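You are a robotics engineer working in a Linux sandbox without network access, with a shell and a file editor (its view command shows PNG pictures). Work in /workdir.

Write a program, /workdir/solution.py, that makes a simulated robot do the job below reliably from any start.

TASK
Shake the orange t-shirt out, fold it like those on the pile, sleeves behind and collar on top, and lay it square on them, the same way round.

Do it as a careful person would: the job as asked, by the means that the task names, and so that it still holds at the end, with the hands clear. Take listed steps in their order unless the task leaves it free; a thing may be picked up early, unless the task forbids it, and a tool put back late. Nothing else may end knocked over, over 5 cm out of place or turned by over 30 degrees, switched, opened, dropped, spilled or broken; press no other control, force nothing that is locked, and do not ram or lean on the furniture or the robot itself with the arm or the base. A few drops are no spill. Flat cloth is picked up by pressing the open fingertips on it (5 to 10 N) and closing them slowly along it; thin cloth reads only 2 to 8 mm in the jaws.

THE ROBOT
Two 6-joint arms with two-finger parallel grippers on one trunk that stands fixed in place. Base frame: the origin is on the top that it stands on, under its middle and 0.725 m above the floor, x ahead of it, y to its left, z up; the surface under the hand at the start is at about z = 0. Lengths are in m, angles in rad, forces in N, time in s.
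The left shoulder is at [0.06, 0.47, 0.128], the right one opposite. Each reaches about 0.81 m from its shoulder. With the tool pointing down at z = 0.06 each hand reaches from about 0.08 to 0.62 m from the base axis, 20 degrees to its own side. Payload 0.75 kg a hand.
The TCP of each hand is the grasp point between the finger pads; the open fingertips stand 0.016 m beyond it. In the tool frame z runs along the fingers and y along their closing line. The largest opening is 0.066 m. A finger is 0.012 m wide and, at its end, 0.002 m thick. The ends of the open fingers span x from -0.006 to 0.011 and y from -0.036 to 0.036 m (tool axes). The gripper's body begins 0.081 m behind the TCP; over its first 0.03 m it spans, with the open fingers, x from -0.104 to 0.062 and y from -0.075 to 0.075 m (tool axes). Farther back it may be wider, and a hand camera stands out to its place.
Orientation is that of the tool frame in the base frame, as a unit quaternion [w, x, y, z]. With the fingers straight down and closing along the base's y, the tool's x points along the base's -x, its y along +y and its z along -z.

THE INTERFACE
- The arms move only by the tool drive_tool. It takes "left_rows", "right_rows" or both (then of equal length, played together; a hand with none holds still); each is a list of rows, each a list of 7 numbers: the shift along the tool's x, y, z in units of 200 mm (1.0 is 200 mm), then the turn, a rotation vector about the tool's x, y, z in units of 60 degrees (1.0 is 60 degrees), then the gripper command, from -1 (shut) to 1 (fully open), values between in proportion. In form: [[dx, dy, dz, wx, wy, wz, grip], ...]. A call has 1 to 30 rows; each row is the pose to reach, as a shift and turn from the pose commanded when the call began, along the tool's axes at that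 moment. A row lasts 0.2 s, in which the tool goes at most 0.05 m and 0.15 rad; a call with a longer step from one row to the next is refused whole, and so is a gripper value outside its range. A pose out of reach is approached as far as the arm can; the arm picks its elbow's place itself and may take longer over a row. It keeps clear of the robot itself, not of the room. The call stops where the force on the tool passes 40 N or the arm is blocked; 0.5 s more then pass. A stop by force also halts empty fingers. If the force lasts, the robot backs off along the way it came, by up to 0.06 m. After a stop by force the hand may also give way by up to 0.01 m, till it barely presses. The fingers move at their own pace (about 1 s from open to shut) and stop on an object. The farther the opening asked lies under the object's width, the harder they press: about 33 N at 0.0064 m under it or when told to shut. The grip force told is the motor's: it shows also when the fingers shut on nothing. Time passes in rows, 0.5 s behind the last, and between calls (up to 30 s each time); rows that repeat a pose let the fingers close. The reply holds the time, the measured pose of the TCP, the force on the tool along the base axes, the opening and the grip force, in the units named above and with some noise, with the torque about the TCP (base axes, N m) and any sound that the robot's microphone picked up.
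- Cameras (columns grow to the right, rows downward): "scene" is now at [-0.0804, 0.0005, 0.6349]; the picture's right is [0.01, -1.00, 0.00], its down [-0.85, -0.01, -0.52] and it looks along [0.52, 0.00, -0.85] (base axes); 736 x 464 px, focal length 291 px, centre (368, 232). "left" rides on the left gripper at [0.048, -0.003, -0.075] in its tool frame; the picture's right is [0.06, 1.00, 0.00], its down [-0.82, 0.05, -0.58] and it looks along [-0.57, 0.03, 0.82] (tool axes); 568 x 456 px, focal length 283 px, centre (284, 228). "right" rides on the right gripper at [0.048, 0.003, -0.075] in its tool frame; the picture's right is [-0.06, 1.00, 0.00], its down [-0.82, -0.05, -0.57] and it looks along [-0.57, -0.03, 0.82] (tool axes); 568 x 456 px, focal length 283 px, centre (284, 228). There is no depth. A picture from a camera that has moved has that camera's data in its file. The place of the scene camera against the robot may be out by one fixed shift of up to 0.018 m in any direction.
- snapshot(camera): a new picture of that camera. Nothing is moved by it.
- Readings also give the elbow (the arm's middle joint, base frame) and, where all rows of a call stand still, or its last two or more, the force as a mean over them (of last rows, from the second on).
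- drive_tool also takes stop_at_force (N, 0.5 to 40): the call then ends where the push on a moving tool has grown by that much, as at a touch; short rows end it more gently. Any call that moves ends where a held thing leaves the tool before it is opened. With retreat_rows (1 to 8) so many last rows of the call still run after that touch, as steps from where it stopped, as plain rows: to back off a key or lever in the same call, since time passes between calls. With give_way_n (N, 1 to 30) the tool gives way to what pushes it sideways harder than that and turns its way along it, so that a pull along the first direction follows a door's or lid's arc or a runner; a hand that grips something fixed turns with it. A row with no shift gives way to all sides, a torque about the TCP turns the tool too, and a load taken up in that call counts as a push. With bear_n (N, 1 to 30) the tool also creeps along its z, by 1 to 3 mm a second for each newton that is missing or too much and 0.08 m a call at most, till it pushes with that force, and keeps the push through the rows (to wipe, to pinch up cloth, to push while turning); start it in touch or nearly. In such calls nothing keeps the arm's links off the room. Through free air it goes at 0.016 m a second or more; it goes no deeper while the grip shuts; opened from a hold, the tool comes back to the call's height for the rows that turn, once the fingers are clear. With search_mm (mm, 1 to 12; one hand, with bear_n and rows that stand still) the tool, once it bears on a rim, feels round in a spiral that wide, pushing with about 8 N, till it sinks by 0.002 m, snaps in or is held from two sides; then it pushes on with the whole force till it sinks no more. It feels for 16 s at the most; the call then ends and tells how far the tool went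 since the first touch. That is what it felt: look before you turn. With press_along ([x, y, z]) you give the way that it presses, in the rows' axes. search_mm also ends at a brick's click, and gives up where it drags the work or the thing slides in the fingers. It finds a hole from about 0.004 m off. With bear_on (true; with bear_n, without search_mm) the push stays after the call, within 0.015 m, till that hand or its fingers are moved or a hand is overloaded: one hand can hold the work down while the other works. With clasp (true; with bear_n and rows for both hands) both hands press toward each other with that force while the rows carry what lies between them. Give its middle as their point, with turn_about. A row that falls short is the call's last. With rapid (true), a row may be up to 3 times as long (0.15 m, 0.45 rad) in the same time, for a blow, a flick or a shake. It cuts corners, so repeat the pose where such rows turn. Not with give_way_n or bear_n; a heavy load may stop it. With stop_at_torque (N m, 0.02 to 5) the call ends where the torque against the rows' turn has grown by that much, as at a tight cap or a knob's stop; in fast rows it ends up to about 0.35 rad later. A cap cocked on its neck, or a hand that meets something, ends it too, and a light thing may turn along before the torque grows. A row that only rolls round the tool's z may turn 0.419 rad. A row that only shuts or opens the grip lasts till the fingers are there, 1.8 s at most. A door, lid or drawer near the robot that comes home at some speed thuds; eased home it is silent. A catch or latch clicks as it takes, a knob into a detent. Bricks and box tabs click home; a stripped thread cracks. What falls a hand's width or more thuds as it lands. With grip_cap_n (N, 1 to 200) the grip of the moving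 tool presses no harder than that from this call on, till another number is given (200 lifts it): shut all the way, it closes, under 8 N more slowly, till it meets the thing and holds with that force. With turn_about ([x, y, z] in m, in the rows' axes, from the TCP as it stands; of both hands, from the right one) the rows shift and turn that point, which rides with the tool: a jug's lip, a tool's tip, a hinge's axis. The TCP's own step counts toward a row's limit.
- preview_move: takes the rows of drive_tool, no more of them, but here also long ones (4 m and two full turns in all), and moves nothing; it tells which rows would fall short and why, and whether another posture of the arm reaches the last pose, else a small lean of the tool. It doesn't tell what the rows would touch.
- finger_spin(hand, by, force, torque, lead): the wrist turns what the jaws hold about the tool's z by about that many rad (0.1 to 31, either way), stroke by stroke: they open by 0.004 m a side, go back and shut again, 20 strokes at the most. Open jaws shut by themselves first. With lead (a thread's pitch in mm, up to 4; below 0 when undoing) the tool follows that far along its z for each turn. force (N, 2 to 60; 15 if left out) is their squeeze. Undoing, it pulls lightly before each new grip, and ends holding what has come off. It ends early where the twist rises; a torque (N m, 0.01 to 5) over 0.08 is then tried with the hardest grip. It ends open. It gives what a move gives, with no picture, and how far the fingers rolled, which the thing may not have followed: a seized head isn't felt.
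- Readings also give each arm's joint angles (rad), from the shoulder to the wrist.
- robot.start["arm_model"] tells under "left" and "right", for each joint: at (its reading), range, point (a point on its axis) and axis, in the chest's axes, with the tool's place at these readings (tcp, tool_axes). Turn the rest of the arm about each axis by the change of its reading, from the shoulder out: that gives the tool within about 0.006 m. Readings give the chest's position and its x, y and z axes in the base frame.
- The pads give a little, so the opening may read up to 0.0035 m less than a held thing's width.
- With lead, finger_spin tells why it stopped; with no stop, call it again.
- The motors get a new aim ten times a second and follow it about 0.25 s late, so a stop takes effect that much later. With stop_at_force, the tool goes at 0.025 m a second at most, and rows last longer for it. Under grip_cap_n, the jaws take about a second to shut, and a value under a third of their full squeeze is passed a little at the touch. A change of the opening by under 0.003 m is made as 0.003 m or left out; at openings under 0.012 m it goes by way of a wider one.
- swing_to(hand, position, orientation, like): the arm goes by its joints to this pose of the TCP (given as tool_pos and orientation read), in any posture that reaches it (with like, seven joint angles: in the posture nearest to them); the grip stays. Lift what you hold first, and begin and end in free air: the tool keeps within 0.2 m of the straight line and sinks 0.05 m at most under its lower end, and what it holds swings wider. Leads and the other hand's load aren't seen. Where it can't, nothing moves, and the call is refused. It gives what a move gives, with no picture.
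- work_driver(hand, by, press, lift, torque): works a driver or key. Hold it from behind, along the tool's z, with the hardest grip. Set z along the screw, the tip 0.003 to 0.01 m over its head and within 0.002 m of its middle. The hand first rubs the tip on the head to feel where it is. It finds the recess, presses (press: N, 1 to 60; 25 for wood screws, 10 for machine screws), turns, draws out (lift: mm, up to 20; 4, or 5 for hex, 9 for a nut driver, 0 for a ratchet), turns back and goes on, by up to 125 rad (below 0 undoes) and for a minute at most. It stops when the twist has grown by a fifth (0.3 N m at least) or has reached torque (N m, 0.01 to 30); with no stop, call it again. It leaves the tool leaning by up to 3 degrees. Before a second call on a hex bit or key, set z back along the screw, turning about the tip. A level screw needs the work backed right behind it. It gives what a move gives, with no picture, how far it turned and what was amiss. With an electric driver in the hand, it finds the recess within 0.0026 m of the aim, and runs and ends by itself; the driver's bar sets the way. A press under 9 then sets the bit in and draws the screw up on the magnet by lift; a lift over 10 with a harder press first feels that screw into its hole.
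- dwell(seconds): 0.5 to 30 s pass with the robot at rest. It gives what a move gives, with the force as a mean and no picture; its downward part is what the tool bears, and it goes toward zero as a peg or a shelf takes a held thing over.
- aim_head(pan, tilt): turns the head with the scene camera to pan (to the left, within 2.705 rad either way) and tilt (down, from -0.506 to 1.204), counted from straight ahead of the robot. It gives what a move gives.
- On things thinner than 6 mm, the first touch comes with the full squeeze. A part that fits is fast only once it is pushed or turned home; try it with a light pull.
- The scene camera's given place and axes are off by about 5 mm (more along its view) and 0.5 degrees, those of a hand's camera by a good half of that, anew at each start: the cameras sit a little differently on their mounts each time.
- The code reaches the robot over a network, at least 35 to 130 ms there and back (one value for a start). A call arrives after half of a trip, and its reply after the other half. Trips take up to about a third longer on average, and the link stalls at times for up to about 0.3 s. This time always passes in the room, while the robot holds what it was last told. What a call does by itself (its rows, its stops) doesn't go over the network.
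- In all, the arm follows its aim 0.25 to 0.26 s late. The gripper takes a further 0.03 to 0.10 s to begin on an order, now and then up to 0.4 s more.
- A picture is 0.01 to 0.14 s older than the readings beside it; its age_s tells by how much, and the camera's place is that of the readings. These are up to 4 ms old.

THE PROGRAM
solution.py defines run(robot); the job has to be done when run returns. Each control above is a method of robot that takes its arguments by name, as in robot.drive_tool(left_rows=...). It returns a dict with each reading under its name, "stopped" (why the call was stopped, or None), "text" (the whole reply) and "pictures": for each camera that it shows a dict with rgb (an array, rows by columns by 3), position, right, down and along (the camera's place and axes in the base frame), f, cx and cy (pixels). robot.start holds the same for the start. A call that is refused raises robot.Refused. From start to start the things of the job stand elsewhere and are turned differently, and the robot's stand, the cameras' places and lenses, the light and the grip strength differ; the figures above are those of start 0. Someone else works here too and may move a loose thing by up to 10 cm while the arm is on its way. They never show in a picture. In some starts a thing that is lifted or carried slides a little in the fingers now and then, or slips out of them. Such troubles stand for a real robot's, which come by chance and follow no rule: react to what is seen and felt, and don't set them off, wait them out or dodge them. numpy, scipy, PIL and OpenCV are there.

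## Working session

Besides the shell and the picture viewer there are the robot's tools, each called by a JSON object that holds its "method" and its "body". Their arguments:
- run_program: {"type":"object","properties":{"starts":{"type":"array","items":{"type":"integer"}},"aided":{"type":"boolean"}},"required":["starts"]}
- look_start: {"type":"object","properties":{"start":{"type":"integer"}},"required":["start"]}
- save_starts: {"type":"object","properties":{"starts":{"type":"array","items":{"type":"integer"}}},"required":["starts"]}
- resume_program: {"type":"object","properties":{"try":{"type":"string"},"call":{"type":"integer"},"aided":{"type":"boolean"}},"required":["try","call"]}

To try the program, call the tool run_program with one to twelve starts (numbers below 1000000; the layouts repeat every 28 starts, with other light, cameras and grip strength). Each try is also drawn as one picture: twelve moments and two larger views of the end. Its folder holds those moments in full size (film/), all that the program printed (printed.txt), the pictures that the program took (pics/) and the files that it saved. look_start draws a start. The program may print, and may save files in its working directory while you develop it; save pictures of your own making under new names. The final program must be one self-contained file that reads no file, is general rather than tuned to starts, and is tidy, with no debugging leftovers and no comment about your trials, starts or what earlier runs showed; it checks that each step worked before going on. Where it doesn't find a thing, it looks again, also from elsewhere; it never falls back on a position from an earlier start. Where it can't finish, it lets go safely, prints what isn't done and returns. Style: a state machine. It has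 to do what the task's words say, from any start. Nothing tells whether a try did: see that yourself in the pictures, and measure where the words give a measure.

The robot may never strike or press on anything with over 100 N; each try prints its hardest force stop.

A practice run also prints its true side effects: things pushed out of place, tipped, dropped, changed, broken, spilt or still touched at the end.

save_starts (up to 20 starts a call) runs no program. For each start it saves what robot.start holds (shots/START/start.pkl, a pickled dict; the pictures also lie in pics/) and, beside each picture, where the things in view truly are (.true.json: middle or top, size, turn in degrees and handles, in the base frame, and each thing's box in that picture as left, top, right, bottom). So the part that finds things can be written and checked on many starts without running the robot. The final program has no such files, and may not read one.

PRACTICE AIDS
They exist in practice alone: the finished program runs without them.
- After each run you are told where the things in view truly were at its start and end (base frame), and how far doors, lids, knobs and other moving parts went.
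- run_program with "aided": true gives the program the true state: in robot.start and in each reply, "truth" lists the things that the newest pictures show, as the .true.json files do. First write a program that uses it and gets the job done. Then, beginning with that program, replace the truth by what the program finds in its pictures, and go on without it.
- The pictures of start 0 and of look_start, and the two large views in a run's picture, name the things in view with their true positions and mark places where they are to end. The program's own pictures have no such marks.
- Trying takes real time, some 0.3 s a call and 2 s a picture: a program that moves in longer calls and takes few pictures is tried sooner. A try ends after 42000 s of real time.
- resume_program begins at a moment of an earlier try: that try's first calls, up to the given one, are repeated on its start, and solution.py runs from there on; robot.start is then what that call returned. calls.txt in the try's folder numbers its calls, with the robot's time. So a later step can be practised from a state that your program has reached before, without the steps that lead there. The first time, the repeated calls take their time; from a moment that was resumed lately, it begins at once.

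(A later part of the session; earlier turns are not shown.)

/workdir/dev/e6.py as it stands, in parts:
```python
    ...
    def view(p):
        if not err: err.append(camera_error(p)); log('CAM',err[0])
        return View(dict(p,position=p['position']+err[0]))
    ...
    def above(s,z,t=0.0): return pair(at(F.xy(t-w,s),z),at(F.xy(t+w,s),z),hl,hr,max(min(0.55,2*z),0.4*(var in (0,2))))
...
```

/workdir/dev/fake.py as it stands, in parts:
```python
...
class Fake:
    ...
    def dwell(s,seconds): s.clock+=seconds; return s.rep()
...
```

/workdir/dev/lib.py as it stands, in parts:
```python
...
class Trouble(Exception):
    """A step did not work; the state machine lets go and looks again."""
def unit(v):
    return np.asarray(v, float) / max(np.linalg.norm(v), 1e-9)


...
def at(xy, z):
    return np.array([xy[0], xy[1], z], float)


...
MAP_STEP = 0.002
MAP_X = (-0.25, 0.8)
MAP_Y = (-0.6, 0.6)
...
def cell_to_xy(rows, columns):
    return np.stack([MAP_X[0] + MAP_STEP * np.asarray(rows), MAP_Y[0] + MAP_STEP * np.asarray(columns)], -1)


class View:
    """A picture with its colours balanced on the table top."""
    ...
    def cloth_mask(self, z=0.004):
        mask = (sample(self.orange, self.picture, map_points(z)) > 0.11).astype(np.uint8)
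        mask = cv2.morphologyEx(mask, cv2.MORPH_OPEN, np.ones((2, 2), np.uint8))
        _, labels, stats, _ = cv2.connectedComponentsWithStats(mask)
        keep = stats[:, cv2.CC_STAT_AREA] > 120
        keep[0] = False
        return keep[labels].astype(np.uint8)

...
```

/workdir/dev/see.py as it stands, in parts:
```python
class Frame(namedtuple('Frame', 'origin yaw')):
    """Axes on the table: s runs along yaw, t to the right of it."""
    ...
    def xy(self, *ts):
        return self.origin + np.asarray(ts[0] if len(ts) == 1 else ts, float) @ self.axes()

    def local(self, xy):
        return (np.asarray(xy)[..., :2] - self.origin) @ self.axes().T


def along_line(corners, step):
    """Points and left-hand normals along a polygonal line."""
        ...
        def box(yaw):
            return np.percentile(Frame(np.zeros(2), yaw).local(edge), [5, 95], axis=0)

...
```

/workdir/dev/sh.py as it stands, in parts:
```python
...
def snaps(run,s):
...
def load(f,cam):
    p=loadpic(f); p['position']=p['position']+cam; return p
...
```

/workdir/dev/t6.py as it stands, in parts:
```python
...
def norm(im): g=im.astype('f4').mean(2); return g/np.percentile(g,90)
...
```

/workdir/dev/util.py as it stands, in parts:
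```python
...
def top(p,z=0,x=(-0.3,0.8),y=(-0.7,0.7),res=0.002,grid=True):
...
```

```bash
cd /workdir/dev; cat dry.py fake.py sh.py util.py; cat kin.py
```

```text
import os; os.chdir('/tmp')
import sys; sys.path.insert(0,'/workdir/dev')
from fake import *
exec(open('/workdir/solution.py').read())
for sid in map(int,sys.argv[1:]):
    print('=====',sid)
    Ls=iter([0.39,0.55]*5); View.hanging_length=lambda s,p: next(Ls)
    pts=iter([np.array([[.15,.13]]),np.array([[.2,.1]]),np.array([[.2,-.02]])]*5)
    View.cloth_points=lambda s,z=0: next(pts)
    f=Fake(sid); pic=__import__('util').loadpic(f'/workdir/runs/009_start{sid}/pics/002_scene.png'); f.pics=lambda c: pic
    yaw=R(86); F=Frame(0.195*direction(yaw-math.pi/2)+0.245*direction(yaw),yaw)
    flat=([at(F.xy(.14,-.425),0),at(F.xy(-.14,-.425),0),at(F.xy(-.245,-.12),0),at(F.xy(.245,-.12),0)],at(F.xy(0,-.015),0))
    TR=dict(hang2=([[.26,.1,.17],[.28,.28,.32],[.3,.25,.14],[.27,-.14,.37]],None),H=([[0,0,0],[0,0,0],[.28,.29,0],[0,0,0]],None),T=([[.35,-.2,0],[.35,.1,0],[0,0,0],[0,0,0]],None),flat=flat,near=flat,slid=(flat[0],flat[1]-[0.01,.125,0]))
    cur=[None]; _log=log
    def log(*a):
        if a[0]=='LOOK' and a[1]: cur[0]=a[1]; print('      ',a[1],round(f.clock))
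    Spy.shirt=lambda s: dict(own_corners=TR.get(cur[0],flat)[0],neck=TR.get(cur[0],flat)[1],lies_open=0)
    #[dict(name='teal',centre=[[.48,-.131],[.48,-.06],[.445,-.095],[.516,-.095]][sid%4],yaw=136)]
    f.wall=[.62,.57,.57,.62][sid%4]; run(f); log=_log
"""Dry-run robot: checks row limits, reach, joint limits and clearances."""
import numpy as np, pickle, math
from scipy.spatial.transform import Rotation as Rot
from kin import ik, SH
class Refused(Exception): pass
def spheres(h,p,R):
    M=R.as_matrix(); out=[]
    for loc,r in [((0,0,0),.015),((0,0,-.04),.03),((0,.045,-.095),.032),((0,-.045,-.095),.032),((-.08,0,-.1),.028),((.045,0,-.085),.022),((0,0,-.14),.04),((0,0,-.2),.04)]:
        out.append((p+M@np.array(loc),r))
    w=p-0.2*M[:,2]; d=w-SH[h]; rr=np.hypot(d[0],d[1]); D=min(np.linalg.norm(d),.605)
    up=np.arctan2(d[2],rr)+np.arccos((.306**2+D*D-.09)/(2*.306*D)); e=SH[h]+.306*np.array([np.cos(up)*d[0]/rr,np.cos(up)*d[1]/rr,np.sin(up)])
    for t in np.linspace(0,1,7): out.append((e+t*(w-e),.04))
    return np.array([o[0] for o in out]),np.array([o[1] for o in out])
class Fake:
    Refused=Refused
    def __init__(s,sid=0,pics=None):
        s.start=pickle.load(open(f'/workdir/shots/{sid}/start.pkl','rb')); s.pics=pics; s.st=dict(s.start); s.clock=0; s.wall=.62; s.n=0
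        s.p={h:np.array(s.start[h+'_tool_pos']) for h in SH}
        s.R={h:Rot.from_quat(np.roll(s.start[h+'_orientation'],-1)) for h in SH}
    def rep(s):
        s.n+=1
        for h in SH:
            s.st[h+'_tool_pos']=s.p[h].tolist(); s.st[h+'_orientation']=np.roll(s.R[h].as_quat(),1).tolist()
            s.st[h+'_force']=[0,0,0]; s.st[h+'_moment']=[0,0,0]
        s.st['clock']=round(s.clock,1); s.st['stopped']=None
        return dict(s.st)
    def aim_head(s,**k): s.clock+=1; return s.rep()
    def dwell(s,seconds): s.clock+=seconds; return s.rep()
    def snapshot(s,camera):
        r=s.rep()
        if s.pics: r['pictures']={camera:s.pics(camera)}
        return r
    def drive_tool(s,**k):
        hs=[h for h in SH if h+'_rows' in k]; n=len(k[hs[0]+'_rows']); assert n<=30
        p0=dict(s.p); R0=dict(s.R); m=3 if k.get('rapid') else 1; worst={}
        def note(key,val,lim):
            if val<lim: worst[key]=min(worst.get(key,9),round(float(val),3))
        for i in range(n):
            for h in hs:
                r=np.array(k[h+'_rows'][i]); p=p0[h]+R0[h].apply(r[:3]*.2); R=R0[h]*Rot.from_rotvec(r[3:6]*np.pi/3)
                if np.linalg.norm(p-s.p[h])>.05*m+1e-9 or (R*s.R[h].inv()).magnitude()>.15*m+1e-9: raise Refused(f'row {i} {h}')
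                s.p[h]=p; s.R[h]=R; s.st[h+'_width']=max(0.003,(r[6]+1)*.033)
                q=ik(h,p,R); note(h+' reach',.606-q['d'],.012)
                if 'q' in q:
                    note(h+' pitch',q['q'][4],.25); note(h+' pitchmax',2.19-q['q'][4],.05); note(h+' roll',3.0-abs(q['q'][5]),.2); note(h+' elbow',3.1-q['q'][2],.1)
            S={h:spheres(h,s.p[h],s.R[h]) for h in SH}
            note('hands',(np.linalg.norm(S['left'][0][:,None]-S['right'][0][None],axis=2)-S['left'][1][:,None]-S['right'][1][None]).min(),.025)
            for h in hs:
                c,r=S[h]
                note(h+' post',(np.hypot(c[:,0]+.08*np.clip(c[:,2]-.0,0,1)/.63*0.5,c[:,1])-r-.025).min(),.025)
                note(h+' wall',(s.wall-(c[:,0]-c[:,1])/2**.5-r).min(),.02)
                note(h+' table',(c[2:,2]-r[2:]).min(),.015)
                b=np.linalg.norm(c[:8]-(SH[h]*[1,1,.4]),axis=1)-r[:8]-.1; note(h+' base',b.min(),.02)
        s.clock+=.2*n+.6
        if 'bear_n' in k:
            for h in hs: s.p[h]=s.p[h]-[0,0,.011]
        if worst: print('  call',s.n+1,worst,{h:np.round(s.p[h],2).tolist() for h in hs})
        return s.rep()
"""sh.py run tag [starts] : top-down sheet of the snapshot after LOOK tag"""
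from util import *
import glob,sys,re,os
def snaps(run,s):
    d=f'/workdir/runs/{run}_start{s}'; out=[]; tag=''; cam=np.zeros(3)
    fs=sorted(glob.glob(d+'/pics/*_scene.png')); rec=pickle.load(open(d+'/rec.pkl','rb'))
    T=[r[3].get('truth') for r in rec if r[0]=='snapshot' and r[1]['camera']=='scene']
    fs=fs[len(fs)-len(T):]; k=0
    for l in open(d+'/log.txt'):
        if l.startswith('LOOK'): tag=l[5:].strip()
        if l.startswith('TROUBLE'): tag='trouble'
        if l.startswith('CAM'): cam=np.array(re.findall(r'-?\d+\.\d*(?:e-?\d+)?',l),float)
        if ' snap scene' in l: out.append([tag,fs[k],T[k]]); k+=1
    return out,cam
def load(f,cam):
    p=loadpic(f); p['position']=p['position']+cam; return p
if __name__=='__main__':
    run,tags=sys.argv[1:3]; S=[int(a) for a in sys.argv[3].split(',')] if len(sys.argv)>3 and sys.argv[3]!='all' else sorted(int(d.split('start')[1]) for d in glob.glob(f'/workdir/runs/{run}_start*'))
    raw=len(sys.argv)>4 and sys.argv[4]=='raw'; ims=[]; res=float(os.environ.get('RES',0.0015)); cols=int(os.environ.get('COLS',4))
    box=eval(os.environ.get('BOX','(-0.08,0.56),(-0.32,0.36)'))
    for s in S:
        L,cam=snaps(run,s)
        for tag in tags.split(','):
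          for t,f,T in L:
            if t!=tag: continue
            p=load(f,cam)
            if raw: im=cv2.resize(cv2.cvtColor(p['rgb'],cv2.COLOR_RGB2BGR)[:400,130:650],None,fx=.9,fy=.9,interpolation=cv2.INTER_AREA)
            else: im=top(p,float(os.environ.get('Z',0.004)),*box,res)
            im=np.clip(im*(215/np.percentile(im,85)),0,255).astype('u1')
            T=[x for x in (T or []) if 'orange' in x['name']]
            if T and not raw:
                for k,c in enumerate(T[0]['own_corners']+[T[0]['neck']]):
                    q=(int((box[1][1]-c[1])/res),int((box[0][1]-c[0])/res)); cv2.circle(im,q,2,(255,255,0),-1)
            cv2.putText(im,f'{s} {t}',(30,40),0,.7,(255,0,255),2); ims.append(im)
    while len(ims)%cols: ims.append(ims[0]*0)
    cv2.imwrite('/workdir/dev/o.png',np.vstack([np.hstack(ims[i:i+cols]) for i in range(0,len(ims),cols)]))
import pickle, json, cv2, numpy as np
def loadpic(path):
    im=cv2.cvtColor(cv2.imread(path),cv2.COLOR_BGR2RGB)
    j=json.load(open(path[:-4]+'.json'))
    p={k:(np.array(v) if isinstance(v,list) else v) for k,v in j.items()}
    p['rgb']=im
    return p
def proj(p,X):
    d=np.asarray(X,float)-p['position']
    z=d@p['along']
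    return np.stack([p['cx']+p['f']*(d@p['right'])/z,p['cy']+p['f']*(d@p['down'])/z],-1),z
def unproj(p,uv,z=0):
    uv=np.asarray(uv,float)
    r=((uv[...,0:1]-p['cx'])*p['right']+(uv[...,1:2]-p['cy'])*p['down'])/p['f']+p['along']
    return p['position']+r*((z-p['position'][2])/r[...,2:3])
def top(p,z=0,x=(-0.3,0.8),y=(-0.7,0.7),res=0.002,grid=True):
    xs=np.arange(x[1],x[0],-res); ys=np.arange(y[1],y[0],-res)
    X=np.stack(np.broadcast_arrays(xs[:,None],ys[None,:],z),-1)
    uv,d=proj(p,X); uv[d<=0]=-10
    im=cv2.remap(p['rgb'],uv[...,0].astype('f4')-.5,uv[...,1].astype('f4')-.5,cv2.INTER_CUBIC)
    im=cv2.cvtColor(im,cv2.COLOR_RGB2BGR)
    if grid:
        o=im.copy()
        for g in np.arange(-1,1.01,0.1):
            r=int(round((x[1]-g)/res)); c=int(round((y[1]-g)/res))
            cv2.line(o,(0,r),(im.shape[1],r),(0,255,255),1); cv2.line(o,(c,0),(c,im.shape[0]),(0,255,255),1)
        im=cv2.addWeighted(im,.8,o,.2,0)
        for g in np.arange(-1,1.01,0.1):
            r=int(round((x[1]-g)/res)); c=int(round((y[1]-g)/res))
            cv2.putText(im,f'{g:.1f}',(2,r),0,.4,(0,255,255),1); cv2.putText(im,f'{g:.1f}',(c,12),0,.4,(0,255,255),1)
    return im
import numpy as np
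from scipy.spatial.transform import Rotation as Rot
SH={'left':np.array([.06,.47,.128]),'right':np.array([.06,-.47,.128])}
def ik(h,p,R):
    """returns (ok, waist, shoulder, elbow, roll, pitch, spin, wrist distance)"""
    M=R.as_matrix(); w=np.array(p)-0.2*M[:,2]-SH[h]
    yaw=np.arctan2(w[1],w[0]); r=np.hypot(w[0],w[1]); d=np.hypot(r,w[2])
    a,b=0.306,0.3
    if d>a+b: return dict(ok=False,d=round(d,3))
    up=np.arctan2(w[2],r)+np.arccos((a*a+d*d-b*b)/(2*a*d))
    e=np.array([a*np.cos(up),a*np.sin(up)]); fo=np.arctan2(w[2]-e[1],r-e[0])
    sh=np.arctan2(.3,.06)-up; el=(up-fo)+0.197
    F=(Rot.from_euler('z',yaw)*Rot.from_euler('y',-fo)).as_matrix()
    T=F.T@np.c_[M[:,2],M[:,1],-M[:,0]]
    r1,pi,r2=Rot.from_matrix(T).as_euler('XYX')
    if abs(r1)>np.pi/2: r1-=np.sign(r1)*np.pi; pi=-pi; r2-=np.sign(r2)*np.pi
    return dict(ok=bool(-1.81<sh<1.22 and -1.83<pi<2.19),d=round(d,3),q=np.round([yaw,sh,el,r1,pi,r2],2),elbow_z=round(e[1]+.128,2))
if __name__=='__main__':
    exec(open('/workdir/dev/base0.py').read())
    print(ik('left',[0.151,0.1288,0.1975],q2R([-0.001, 0.496, 0.868, 0.01])))
    print(ik('right',[0.3781, -0.2041, 0.1774],q2R([-0.005, -0.377, 0.926, -0.007])))
    for p,t in [([.25,.05,.66],90),([.25,.1,.68],90),([.25,.1,.6],70),([.25,.1,.5],50),([.25,-.1,.15],90),([.25,-.1,.1],60),([.25,-.1,.02],0),([.25,-.15,.02],20),([.25,-.2,.02],35),([.48,-.13,.06],35),([.55,-.0,.06],35)]:
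        yaw=np.degrees(np.arctan2(p[1]-.47,p[0]-.06))
        print(p,t,ik('left',p,tool(yaw,t)))
```

```bash
cd /workdir/dev; python sh.py 010 H,T,flat 0,3,4,5; cp o.png o1.png; python sh.py 010 hangT,hangS 0,3,4,5 raw; cp o.png o2.png; ls ../runs/010_start4 ../runs/010_start4/film; cat ../runs/010_start4/calls.txt | cut -c1-100 | head -90
```

```text
../runs/010_start4:
calls.txt
film
film.png
log.txt
pics
printed.txt
rec.pkl
solution.py

../runs/010_start4/film:
00_0s.png
01_10s.png
02_19s.png
03_28s.png
04_39s.png
05_50s.png
06_59s.png
07_78s.png
08_81s.png
09_97s.png
10_105s.png
11_123s.png
1 1.4 s aim_head
2 1.4 s snapshot
3 3.0 s drive_tool
4 3.9 s drive_tool
5 5.7 s drive_tool
6 7.7 s drive_tool
7 9.8 s drive_tool
8 9.9 s snapshot
9 12.1 s drive_tool
10 12.2 s snapshot
11 14.8 s drive_tool
12 15.7 s drive_tool
13 19.3 s drive_tool
14 20.9 s drive_tool
15 23.0 s drive_tool
16 25.3 s drive_tool
17 25.4 s snapshot
18 28.2 s drive_tool
19 28.2 s snapshot
20 30.1 s drive_tool
21 31.1 s drive_tool
22 34.9 s drive_tool
23 37.0 s drive_tool
24 38.8 s drive_tool
25 38.9 s snapshot
26 41.8 s drive_tool
27 43.0 s drive_tool
28 44.7 s drive_tool
29 44.8 s snapshot
30 46.8 s drive_tool
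31 47.7 s drive_tool
32 50.5 s drive_tool
33 52.5 s drive_tool
34 54.2 s drive_tool
35 54.3 s snapshot
36 56.7 s drive_tool
37 57.9 s drive_tool
38 58.8 s drive_tool
39 58.9 s snapshot
40 61.2 s drive_tool
41 62.1 s drive_tool
42 65.7 s drive_tool
43 67.0 s drive_tool
44 70.1 s drive_tool
45 70.1 s snapshot
46 73.6 s drive_tool
47 77.8 s drive_tool
48 77.9 s snapshot
49 80.5 s drive_tool
50 80.5 s snapshot
51 81.7 s drive_tool
52 83.1 s drive_tool
53 83.2 s snapshot
54 85.0 s drive_tool
55 85.9 s drive_tool
56 94.3 s drive_tool
57 97.3 s drive_tool
58 97.3 s snapshot
59 102.9 s drive_tool
60 104.5 s drive_tool
61 104.6 s snapshot
62 104.7 s snapshot
63 107.1 s drive_tool
64 108.1 s drive_tool
65 116.7 s drive_tool
66 118.6 s drive_tool
67 119.6 s drive_tool
68 122.8 s drive_tool
69 122.8 s snapshot
```

View /workdir/start0/pics/000_scene.png

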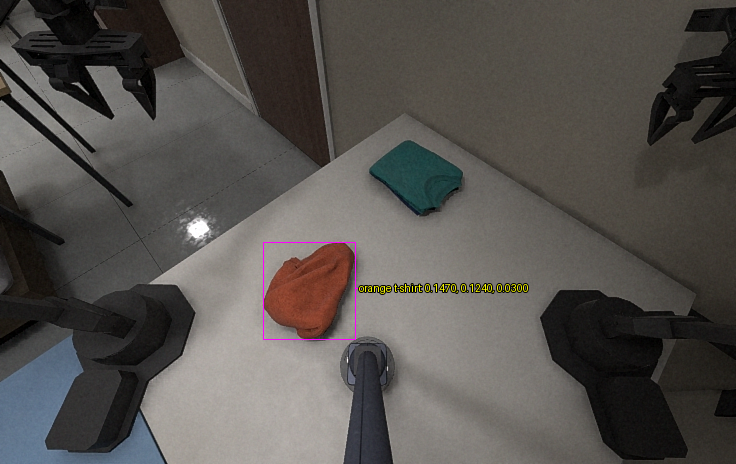

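View /workdir/dev/o1.png

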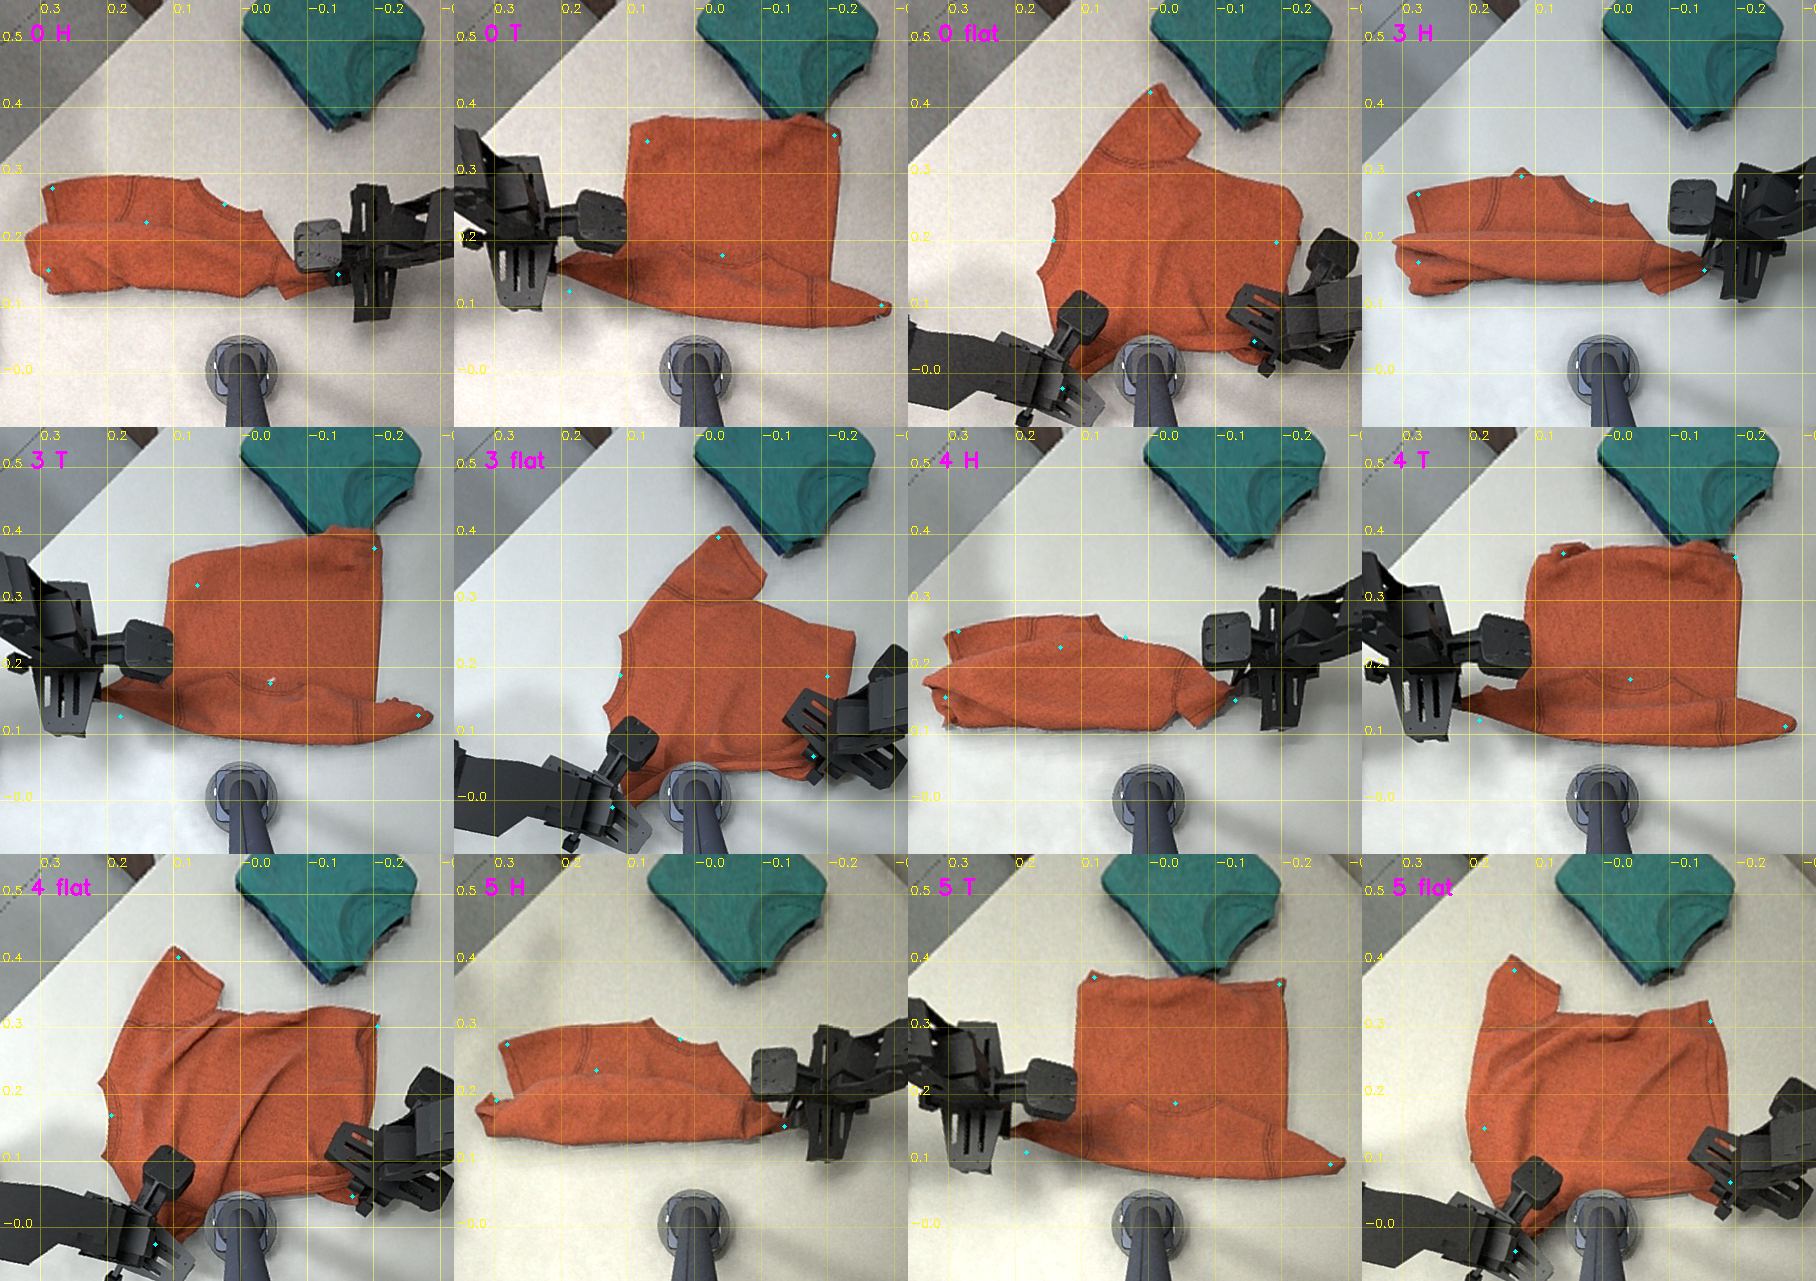

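View /workdir/dev/o2.png

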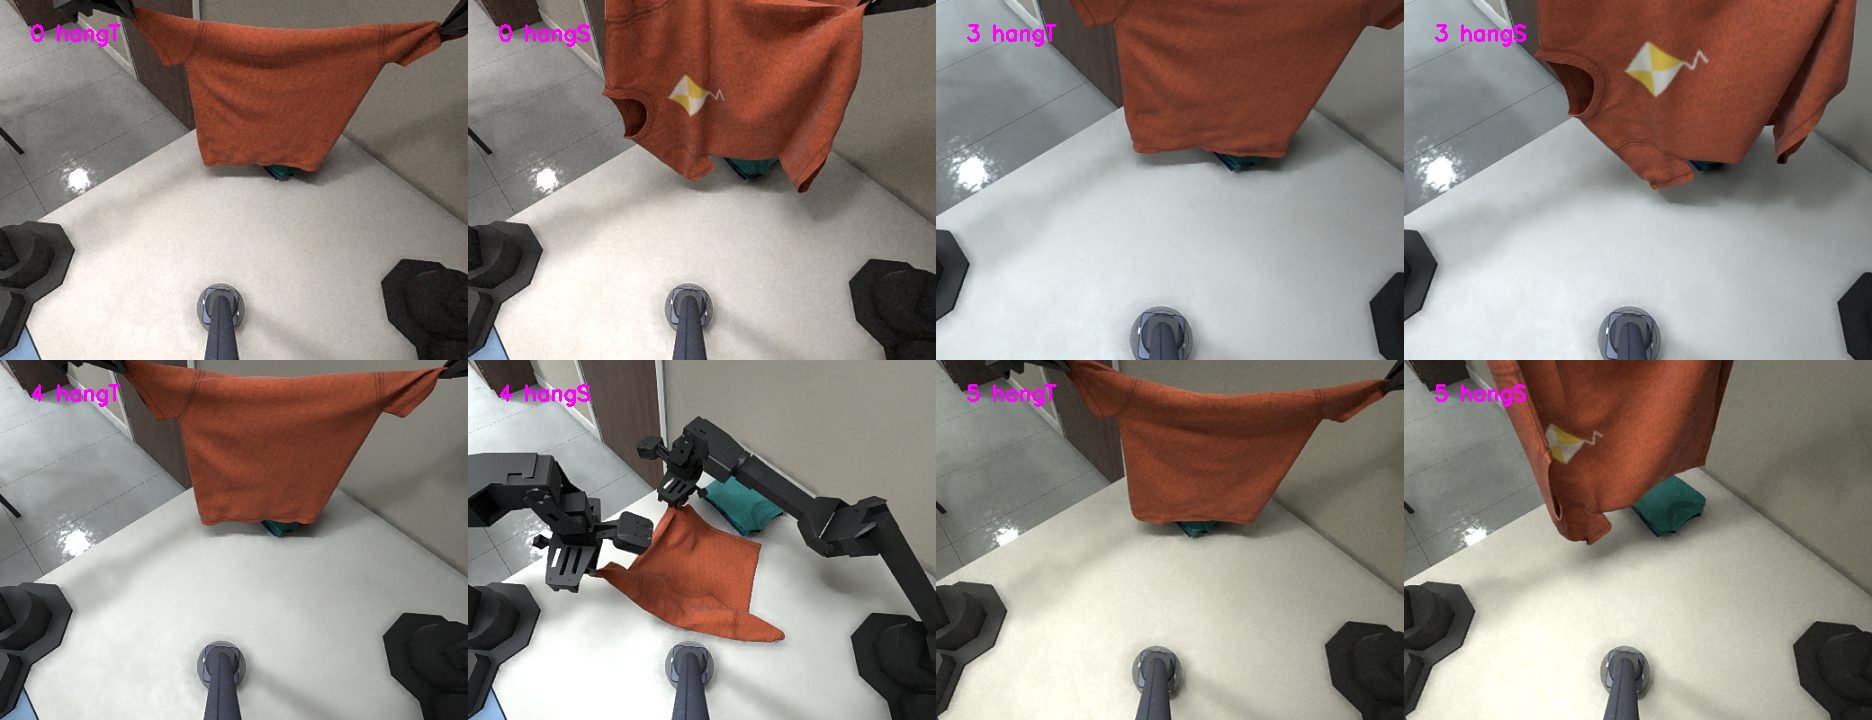

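```bash
cd /workdir; cat > solution.py <<'E'
import time
def run(robot):
    print('begin',time.time(),list(robot.start.keys())[:40], robot.start.get('clock'))
    robot.dwell(seconds=1.0)
    print('end',time.time())
E
```

```text
(no output)
```

{"method": "resume_program", "body": {"try": "010_start4", "call": 6, "aided": true}}

```text
start 4: the program ran to its end; ended at 9 s after 1 calls; force stops 0; side effects: guest tee is still touched; picture: runs/011_start4/film.png
truly, at the start (base frame, m): orange t-shirt middle [0.207, 0.193, 0.03], its own corners (two of the hem, then the upper outer ends) [[0.237, 0.215, 0.002], [0.278, 0.173, 0.002], [0.259, 0.21, 0.023], [0.187, 0.165, 0.001]], the middle of its top edge [0.239, 0.129, 0.003], 21% lying open
truly, at the end (base frame, m): orange t-shirt middle [0.22, -0.054, 0.263], its own corners (two of the hem, then the upper outer ends) [[0.193, 0.008, 0.123], [0.25, -0.042, 0.144], [0.223, -0.081, 0.203], [0.182, -0.061, 0.12]], the middle of its top edge [0.209, -0.062, 0.232], 13% lying open; folded teal t-shirt middle [0.48, -0.131, 0.031], turned 136.0 degrees; folded blue t-shirt middle [0.484, -0.132, 0.01], turned 134.0 degrees
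begin 1798698910.5180223 ['stopped', 'text', 'clock', 'left_tool_pos', 'left_orientation', 'left_force', 'left_moment', 'left_width', 'left_grasp_force', 'left_joint angles', 'left_elbow', 'right_tool_pos', 'right_orientation', 'right_force', 'right_moment', 'right_width', 'right_grasp_force', 'right_joint angles', 'right_elbow', "left joints allow a turn about the tool's z of", 'chest position', 'chest axes', 'head pan, tilt', 'truth', 'pictures', 'arm_model'] 7.7
end 1798698933.0934472
```

{"method": "resume_program", "body": {"try": "010_start5", "call": 6, "aided": true}}

```text
start 5: the program ran to its end; ended at 13 s after 1 calls; force stops 0; side effects: guest tee is still touched; picture: runs/012_start5/film.png
truly, at the start (base frame, m): orange t-shirt middle [0.163, 0.157, 0.03], its own corners (two of the hem, then the upper outer ends) [[0.197, 0.17, 0.002], [0.227, 0.119, 0.002], [0.218, 0.16, 0.023], [0.137, 0.135, 0.001]], the middle of its top edge [0.178, 0.086, 0.003], 21% lying open
truly, at the end (base frame, m): orange t-shirt middle [0.222, -0.054, 0.272], its own corners (two of the hem, then the upper outer ends) [[0.193, -0.009, 0.115], [0.27, -0.045, 0.153], [0.242, -0.106, 0.232], [0.204, -0.058, 0.127]], the middle of its top edge [0.185, -0.144, 0.284], 13% lying open; folded teal t-shirt middle [0.48, -0.06, 0.031], turned 136.0 degrees
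begin 1798699214.6221063 ['stopped', 'text', 'clock', 'left_tool_pos', 'left_orientation', 'left_force', 'left_moment', 'left_width', 'left_grasp_force', 'left_joint angles', 'left_elbow', 'right_tool_pos', 'right_orientation', 'right_force', 'right_moment', 'right_width', 'right_grasp_force', 'right_joint angles', 'right_elbow', "left joints allow a turn about the tool's z of", 'chest position', 'chest axes', 'head pan, tilt', 'truth', 'pictures', 'arm_model'] 11.3
end 1798699256.6130724
```

```bash
cd /workdir/dev; python sh.py 010 hang2 0,1,2,3,4,5,6,7 raw; cp o.png o1.png; COLS=3 RES=0.001 BOX='(0.0,0.5),(-0.3,0.3)' python sh.py 010 near,far 4,5,1; cp o.png o2.png; python - <<'E'
import pickle
r=pickle.load(open('/workdir/runs/010_start4/rec.pkl','rb'))
print([x for x in r[-1][3].get('truth')])
E
```

```text
[{'name': 'orange t-shirt', 'centre': [0.168, 0.012, 0.01], 'corners': [[0.093, 0.198, 0.0], [0.064, -0.188, 0.016], [0.252, -0.214, 0.005], [0.253, 0.208, 0.014]], 'top_z': 0.042, 'own_corners': [[0.211, -0.207, 0.024], [0.078, -0.174, 0.013], [0.203, 0.121, 0.011], [0.126, 0.095, 0.024]], 'lies_open': 0.5, 'neck': [0.203, 0.203, 0.002]}, {'name': 'folded teal t-shirt', 'centre': [0.48, -0.131, 0.031], 'size': [0.189, 0.229, 0.021], 'yaw': 136.0, 'tilt': 0, 'foot_top_z': [0.021, 0.042]}, {'name': 'folded blue t-shirt', 'centre': [0.484, -0.132, 0.01], 'size': [0.189, 0.229, 0.021], 'yaw': 134.0, 'tilt': 0, 'foot_top_z': [-0.002, 0.022]}]
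```

View /workdir/dev/o1.png

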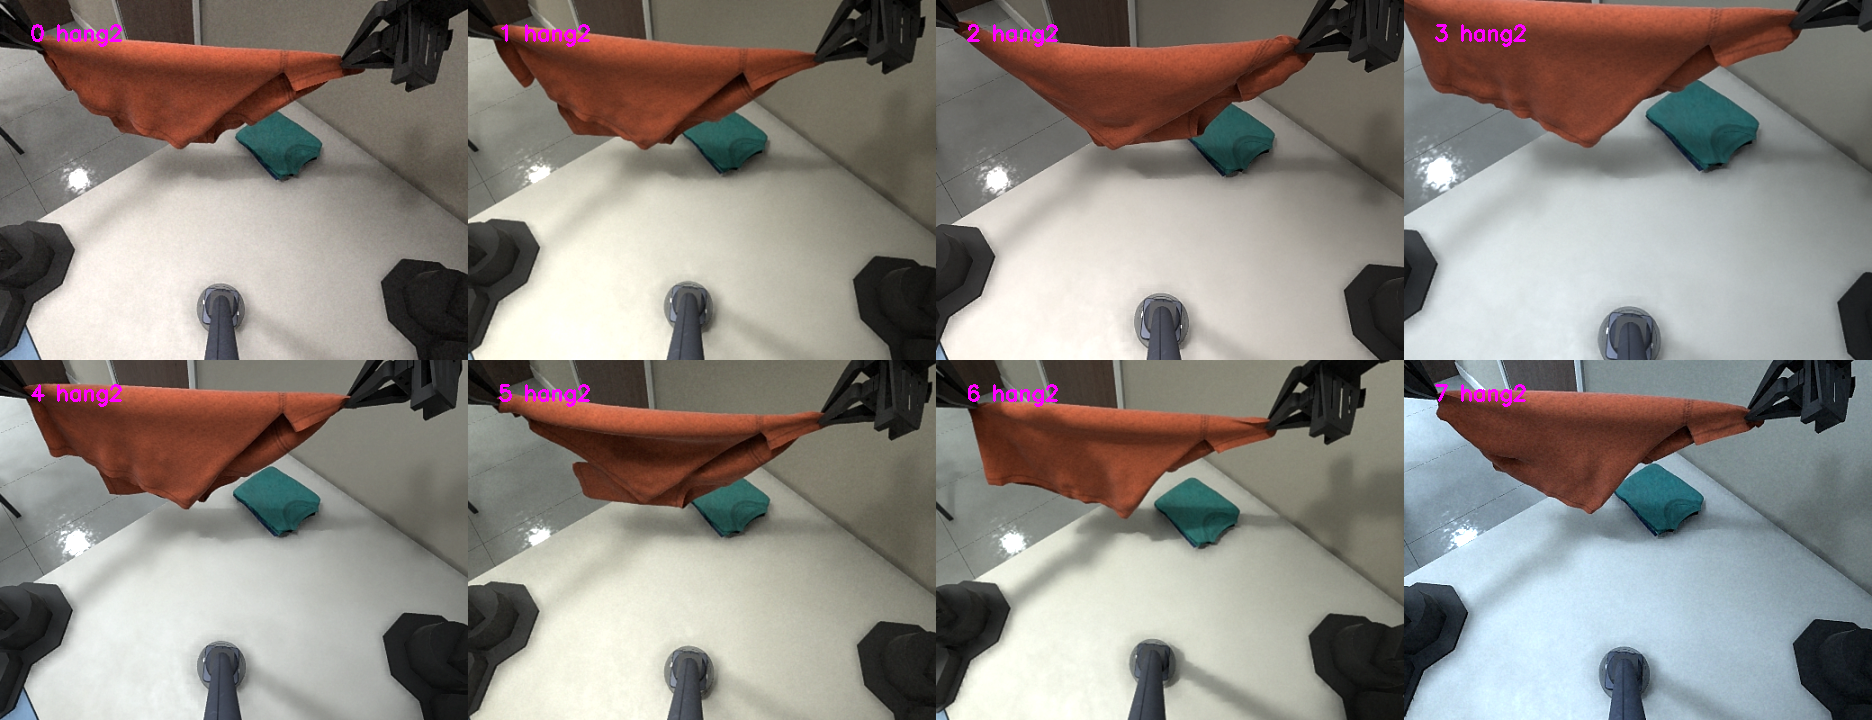

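View /workdir/dev/o2.png

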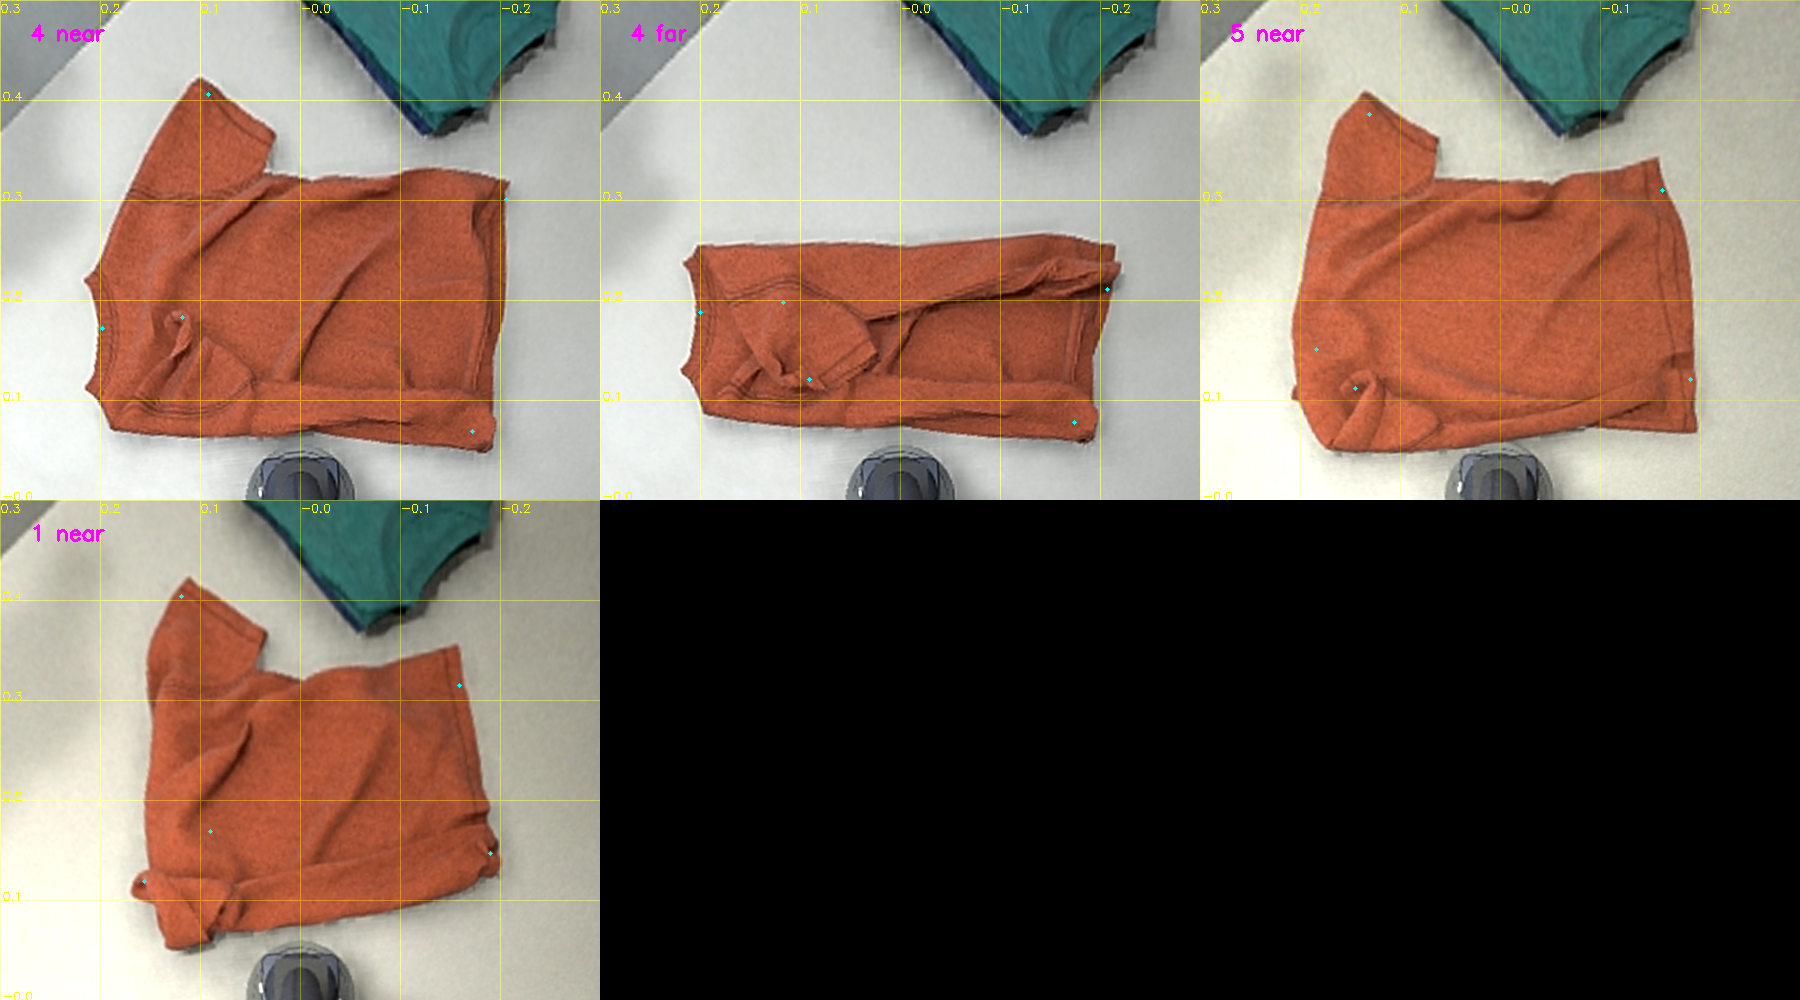

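```bash
cd /workdir/dev; cat > fitting.py <<'E'


# The shirt's outline lying flat, as (t, s): t across it, s toward the collar, which ends at s = 0.
NECK, COLLAR, SEAM = (0.0, -0.014), (0.056, 0.0), (0.147, -0.044)
CUFF, CUFF_END, ARMPIT, HEM = (0.258, -0.113), (0.202, -0.19), (0.158, -0.179), (0.153, -0.424)
NECK_LINE = [(-COLLAR[0], 0.0), (-0.035, -0.011), NECK, (0.035, -0.011), COLLAR]
SLEEVE_LINE = NECK_LINE + [SEAM, CUFF, (0.23, -0.152)]
SHOULDER_LINE = NECK_LINE + [SEAM, CUFF, CUFF_END, ARMPIT, (0.156, -0.24)]
CORNER_LINE = [(0.155, -0.31), HEM, (0.04, HEM[1])]

Match = namedtuple('Match', 'frame quality')


def mirrored(line):
    return [(-t, s) for t, s in line[::-1]]


class Silhouette:
    """The shirt's shape on the table, seen from above."""

    def __init__(self, view, z=0.004):
        self.mask = view.cloth_mask(z)
        inner, outer = (cv2.distanceTransform(m, cv2.DIST_L2, 5) for m in (self.mask, 1 - self.mask))
        self.field = cv2.GaussianBlur(np.where(self.mask, inner - 0.5, 0.5 - outer) * MAP_STEP, (0, 0), 0.8)
        self.points = cell_to_xy(*np.nonzero(self.mask))

    def depth(self, xy):
        """How far inside the cloth these points lie; negative outside."""
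        cells = (np.asarray(xy, float) - (MAP_X[0], MAP_Y[0])) / MAP_STEP
        return map_coordinates(self.field, cells.reshape(-1, 2).T, order=1, mode='nearest').reshape(cells.shape[:-1])

    def edge(self, start, way):
        """The last point of cloth on a ray."""
        ray = np.asarray(start) + np.arange(0, 0.5, 0.001)[:, None] * unit(way)
        inside = np.nonzero(self.depth(ray) > 0)[0]
        if not len(inside):
            raise Trouble('the cloth is not where its outline says')
        return ray[inside[-1]]

    def match(self, line, yaw, spread, near=None, within=0.06):
        """The best place for a clockwise stretch of outline whose middle lies near a point, if one is given."""
        points, normals = along_line(line, 0.006)
        middle = points.mean(0)
        coarse = cv2.GaussianBlur(self.mask.astype(np.float32), (0, 0), 1.5)[::2, ::2]
        cells = cell_to_xy(*(2 * np.indices(coarse.shape)))
        allowed = np.ones(coarse.shape) if near is None else np.linalg.norm(cells - near, axis=-1) < within
        size = int(np.linalg.norm(points - middle, axis=1).max() / (2 * MAP_STEP)) + 5
        best = (-1.0, None, None)
        for angle in yaw + np.linspace(-spread, spread, 2 * int(spread / 0.06) + 1):
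            kernel = np.zeros((2 * size + 1, 2 * size + 1), np.float32)
            for offset in (-0.009, -0.004, 0.004, 0.009):
                spots = Frame(np.zeros(2), angle).xy(points - middle + offset * normals) / (2 * MAP_STEP)
                np.add.at(kernel, tuple(np.round(spots).astype(int).T + size), -np.sign(offset))
            score = cv2.filter2D(coarse, -1, kernel, borderType=cv2.BORDER_CONSTANT) * allowed
            k = np.unravel_index(np.argmax(score), score.shape)
            if score[k] > best[0]:
                best = (score[k], cells[k], angle)

        def misfit(q):
            return self.depth(Frame(q[:2], q[2]).xy(points - middle))

        q = least_squares(misfit, [*best[1], best[2]], loss='cauchy', f_scale=0.003, x_scale=[1, 1, 8],
                          diff_step=None, max_nfev=25).x
        frame = Frame(Frame(q[:2], q[2]).xy(-middle), q[2])
        inner, outer = (self.depth(frame.xy(points + k * normals)) for k in (-0.006, 0.006))
        return Match(frame, float(np.mean((inner > 0) & (outer < 0))))
E
sed -i 's/^from scipy.spatial.transform import Rotation/from scipy.ndimage import map_coordinates\nfrom scipy.optimize import least_squares\nfrom scipy.spatial.transform import Rotation/' lib.py
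cat > t8.py <<'E'
import sys,time
from sh import *
exec(open('lib.py').read()+open('see.py').read()+open('fitting.py').read())
R=math.radians
run,tag=sys.argv[1:3]; ims=[]; res=.0015; box=((-0.08,0.56),(-0.32,0.36))
def draw(im,F,line,col):
    P=F.xy(np.array(line)); q=np.stack([(box[1][1]-P[:,1])/res,(box[0][1]-P[:,0])/res],1).astype(np.int32); cv2.polylines(im,[q],False,col,1)
for s in range(12):
    L,cam=snaps(run,s)
    for t,f,T in L:
        if t!=tag: continue
        p=load(f,cam); t0=time.time(); S=Silhouette(View(p)); im=top(p,.004,*box,res,grid=False); im=np.clip(im*(215/np.percentile(im,85)),0,255).astype('u1'); txt=f'{s}'
        if tag=='H':
            for ln,col in((mirrored(SLEEVE_LINE),(0,255,0)),(SLEEVE_LINE,(255,0,0))):
                m=S.match(ln,0,R(45)); draw(im,m.frame,ln,col); txt+=f' {m.quality:.2f}'
        elif tag=='T':
            m=S.match(CORNER_LINE,math.pi,R(25),near=(0.35,0.07),within=.1); draw(im,m.frame,CORNER_LINE,(0,255,0)); txt+=f' {m.quality:.2f}'
        else:
            m=S.match(SHOULDER_LINE,R(90),R(45)); draw(im,m.frame,SHOULDER_LINE,(0,255,0)); txt+=f' {m.quality:.2f}'
            c=S.match(CORNER_LINE,m.frame.yaw,R(30),near=m.frame.xy(0.125,-0.38),within=.08); draw(im,c.frame,CORNER_LINE,(255,0,0)); txt+=f' {c.quality:.2f} {m.frame.local(c.frame.xy(HEM)).round(3)}'
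        cv2.putText(im,txt+f' {time.time()-t0:.2f}s',(5,20),0,.55,(255,0,255),2); ims.append(im)
while len(ims)%4: ims.append(ims[0]*0)
cv2.imwrite('o.png',np.vstack([np.hstack(ims[i:i+4]) for i in range(0,len(ims),4)]))
E
python t8.py 010 H; cp o.png o1.png; python t8.py 010 near; cp o.png o2.png; python t8.py 010 T
```

```text
(no output)
```

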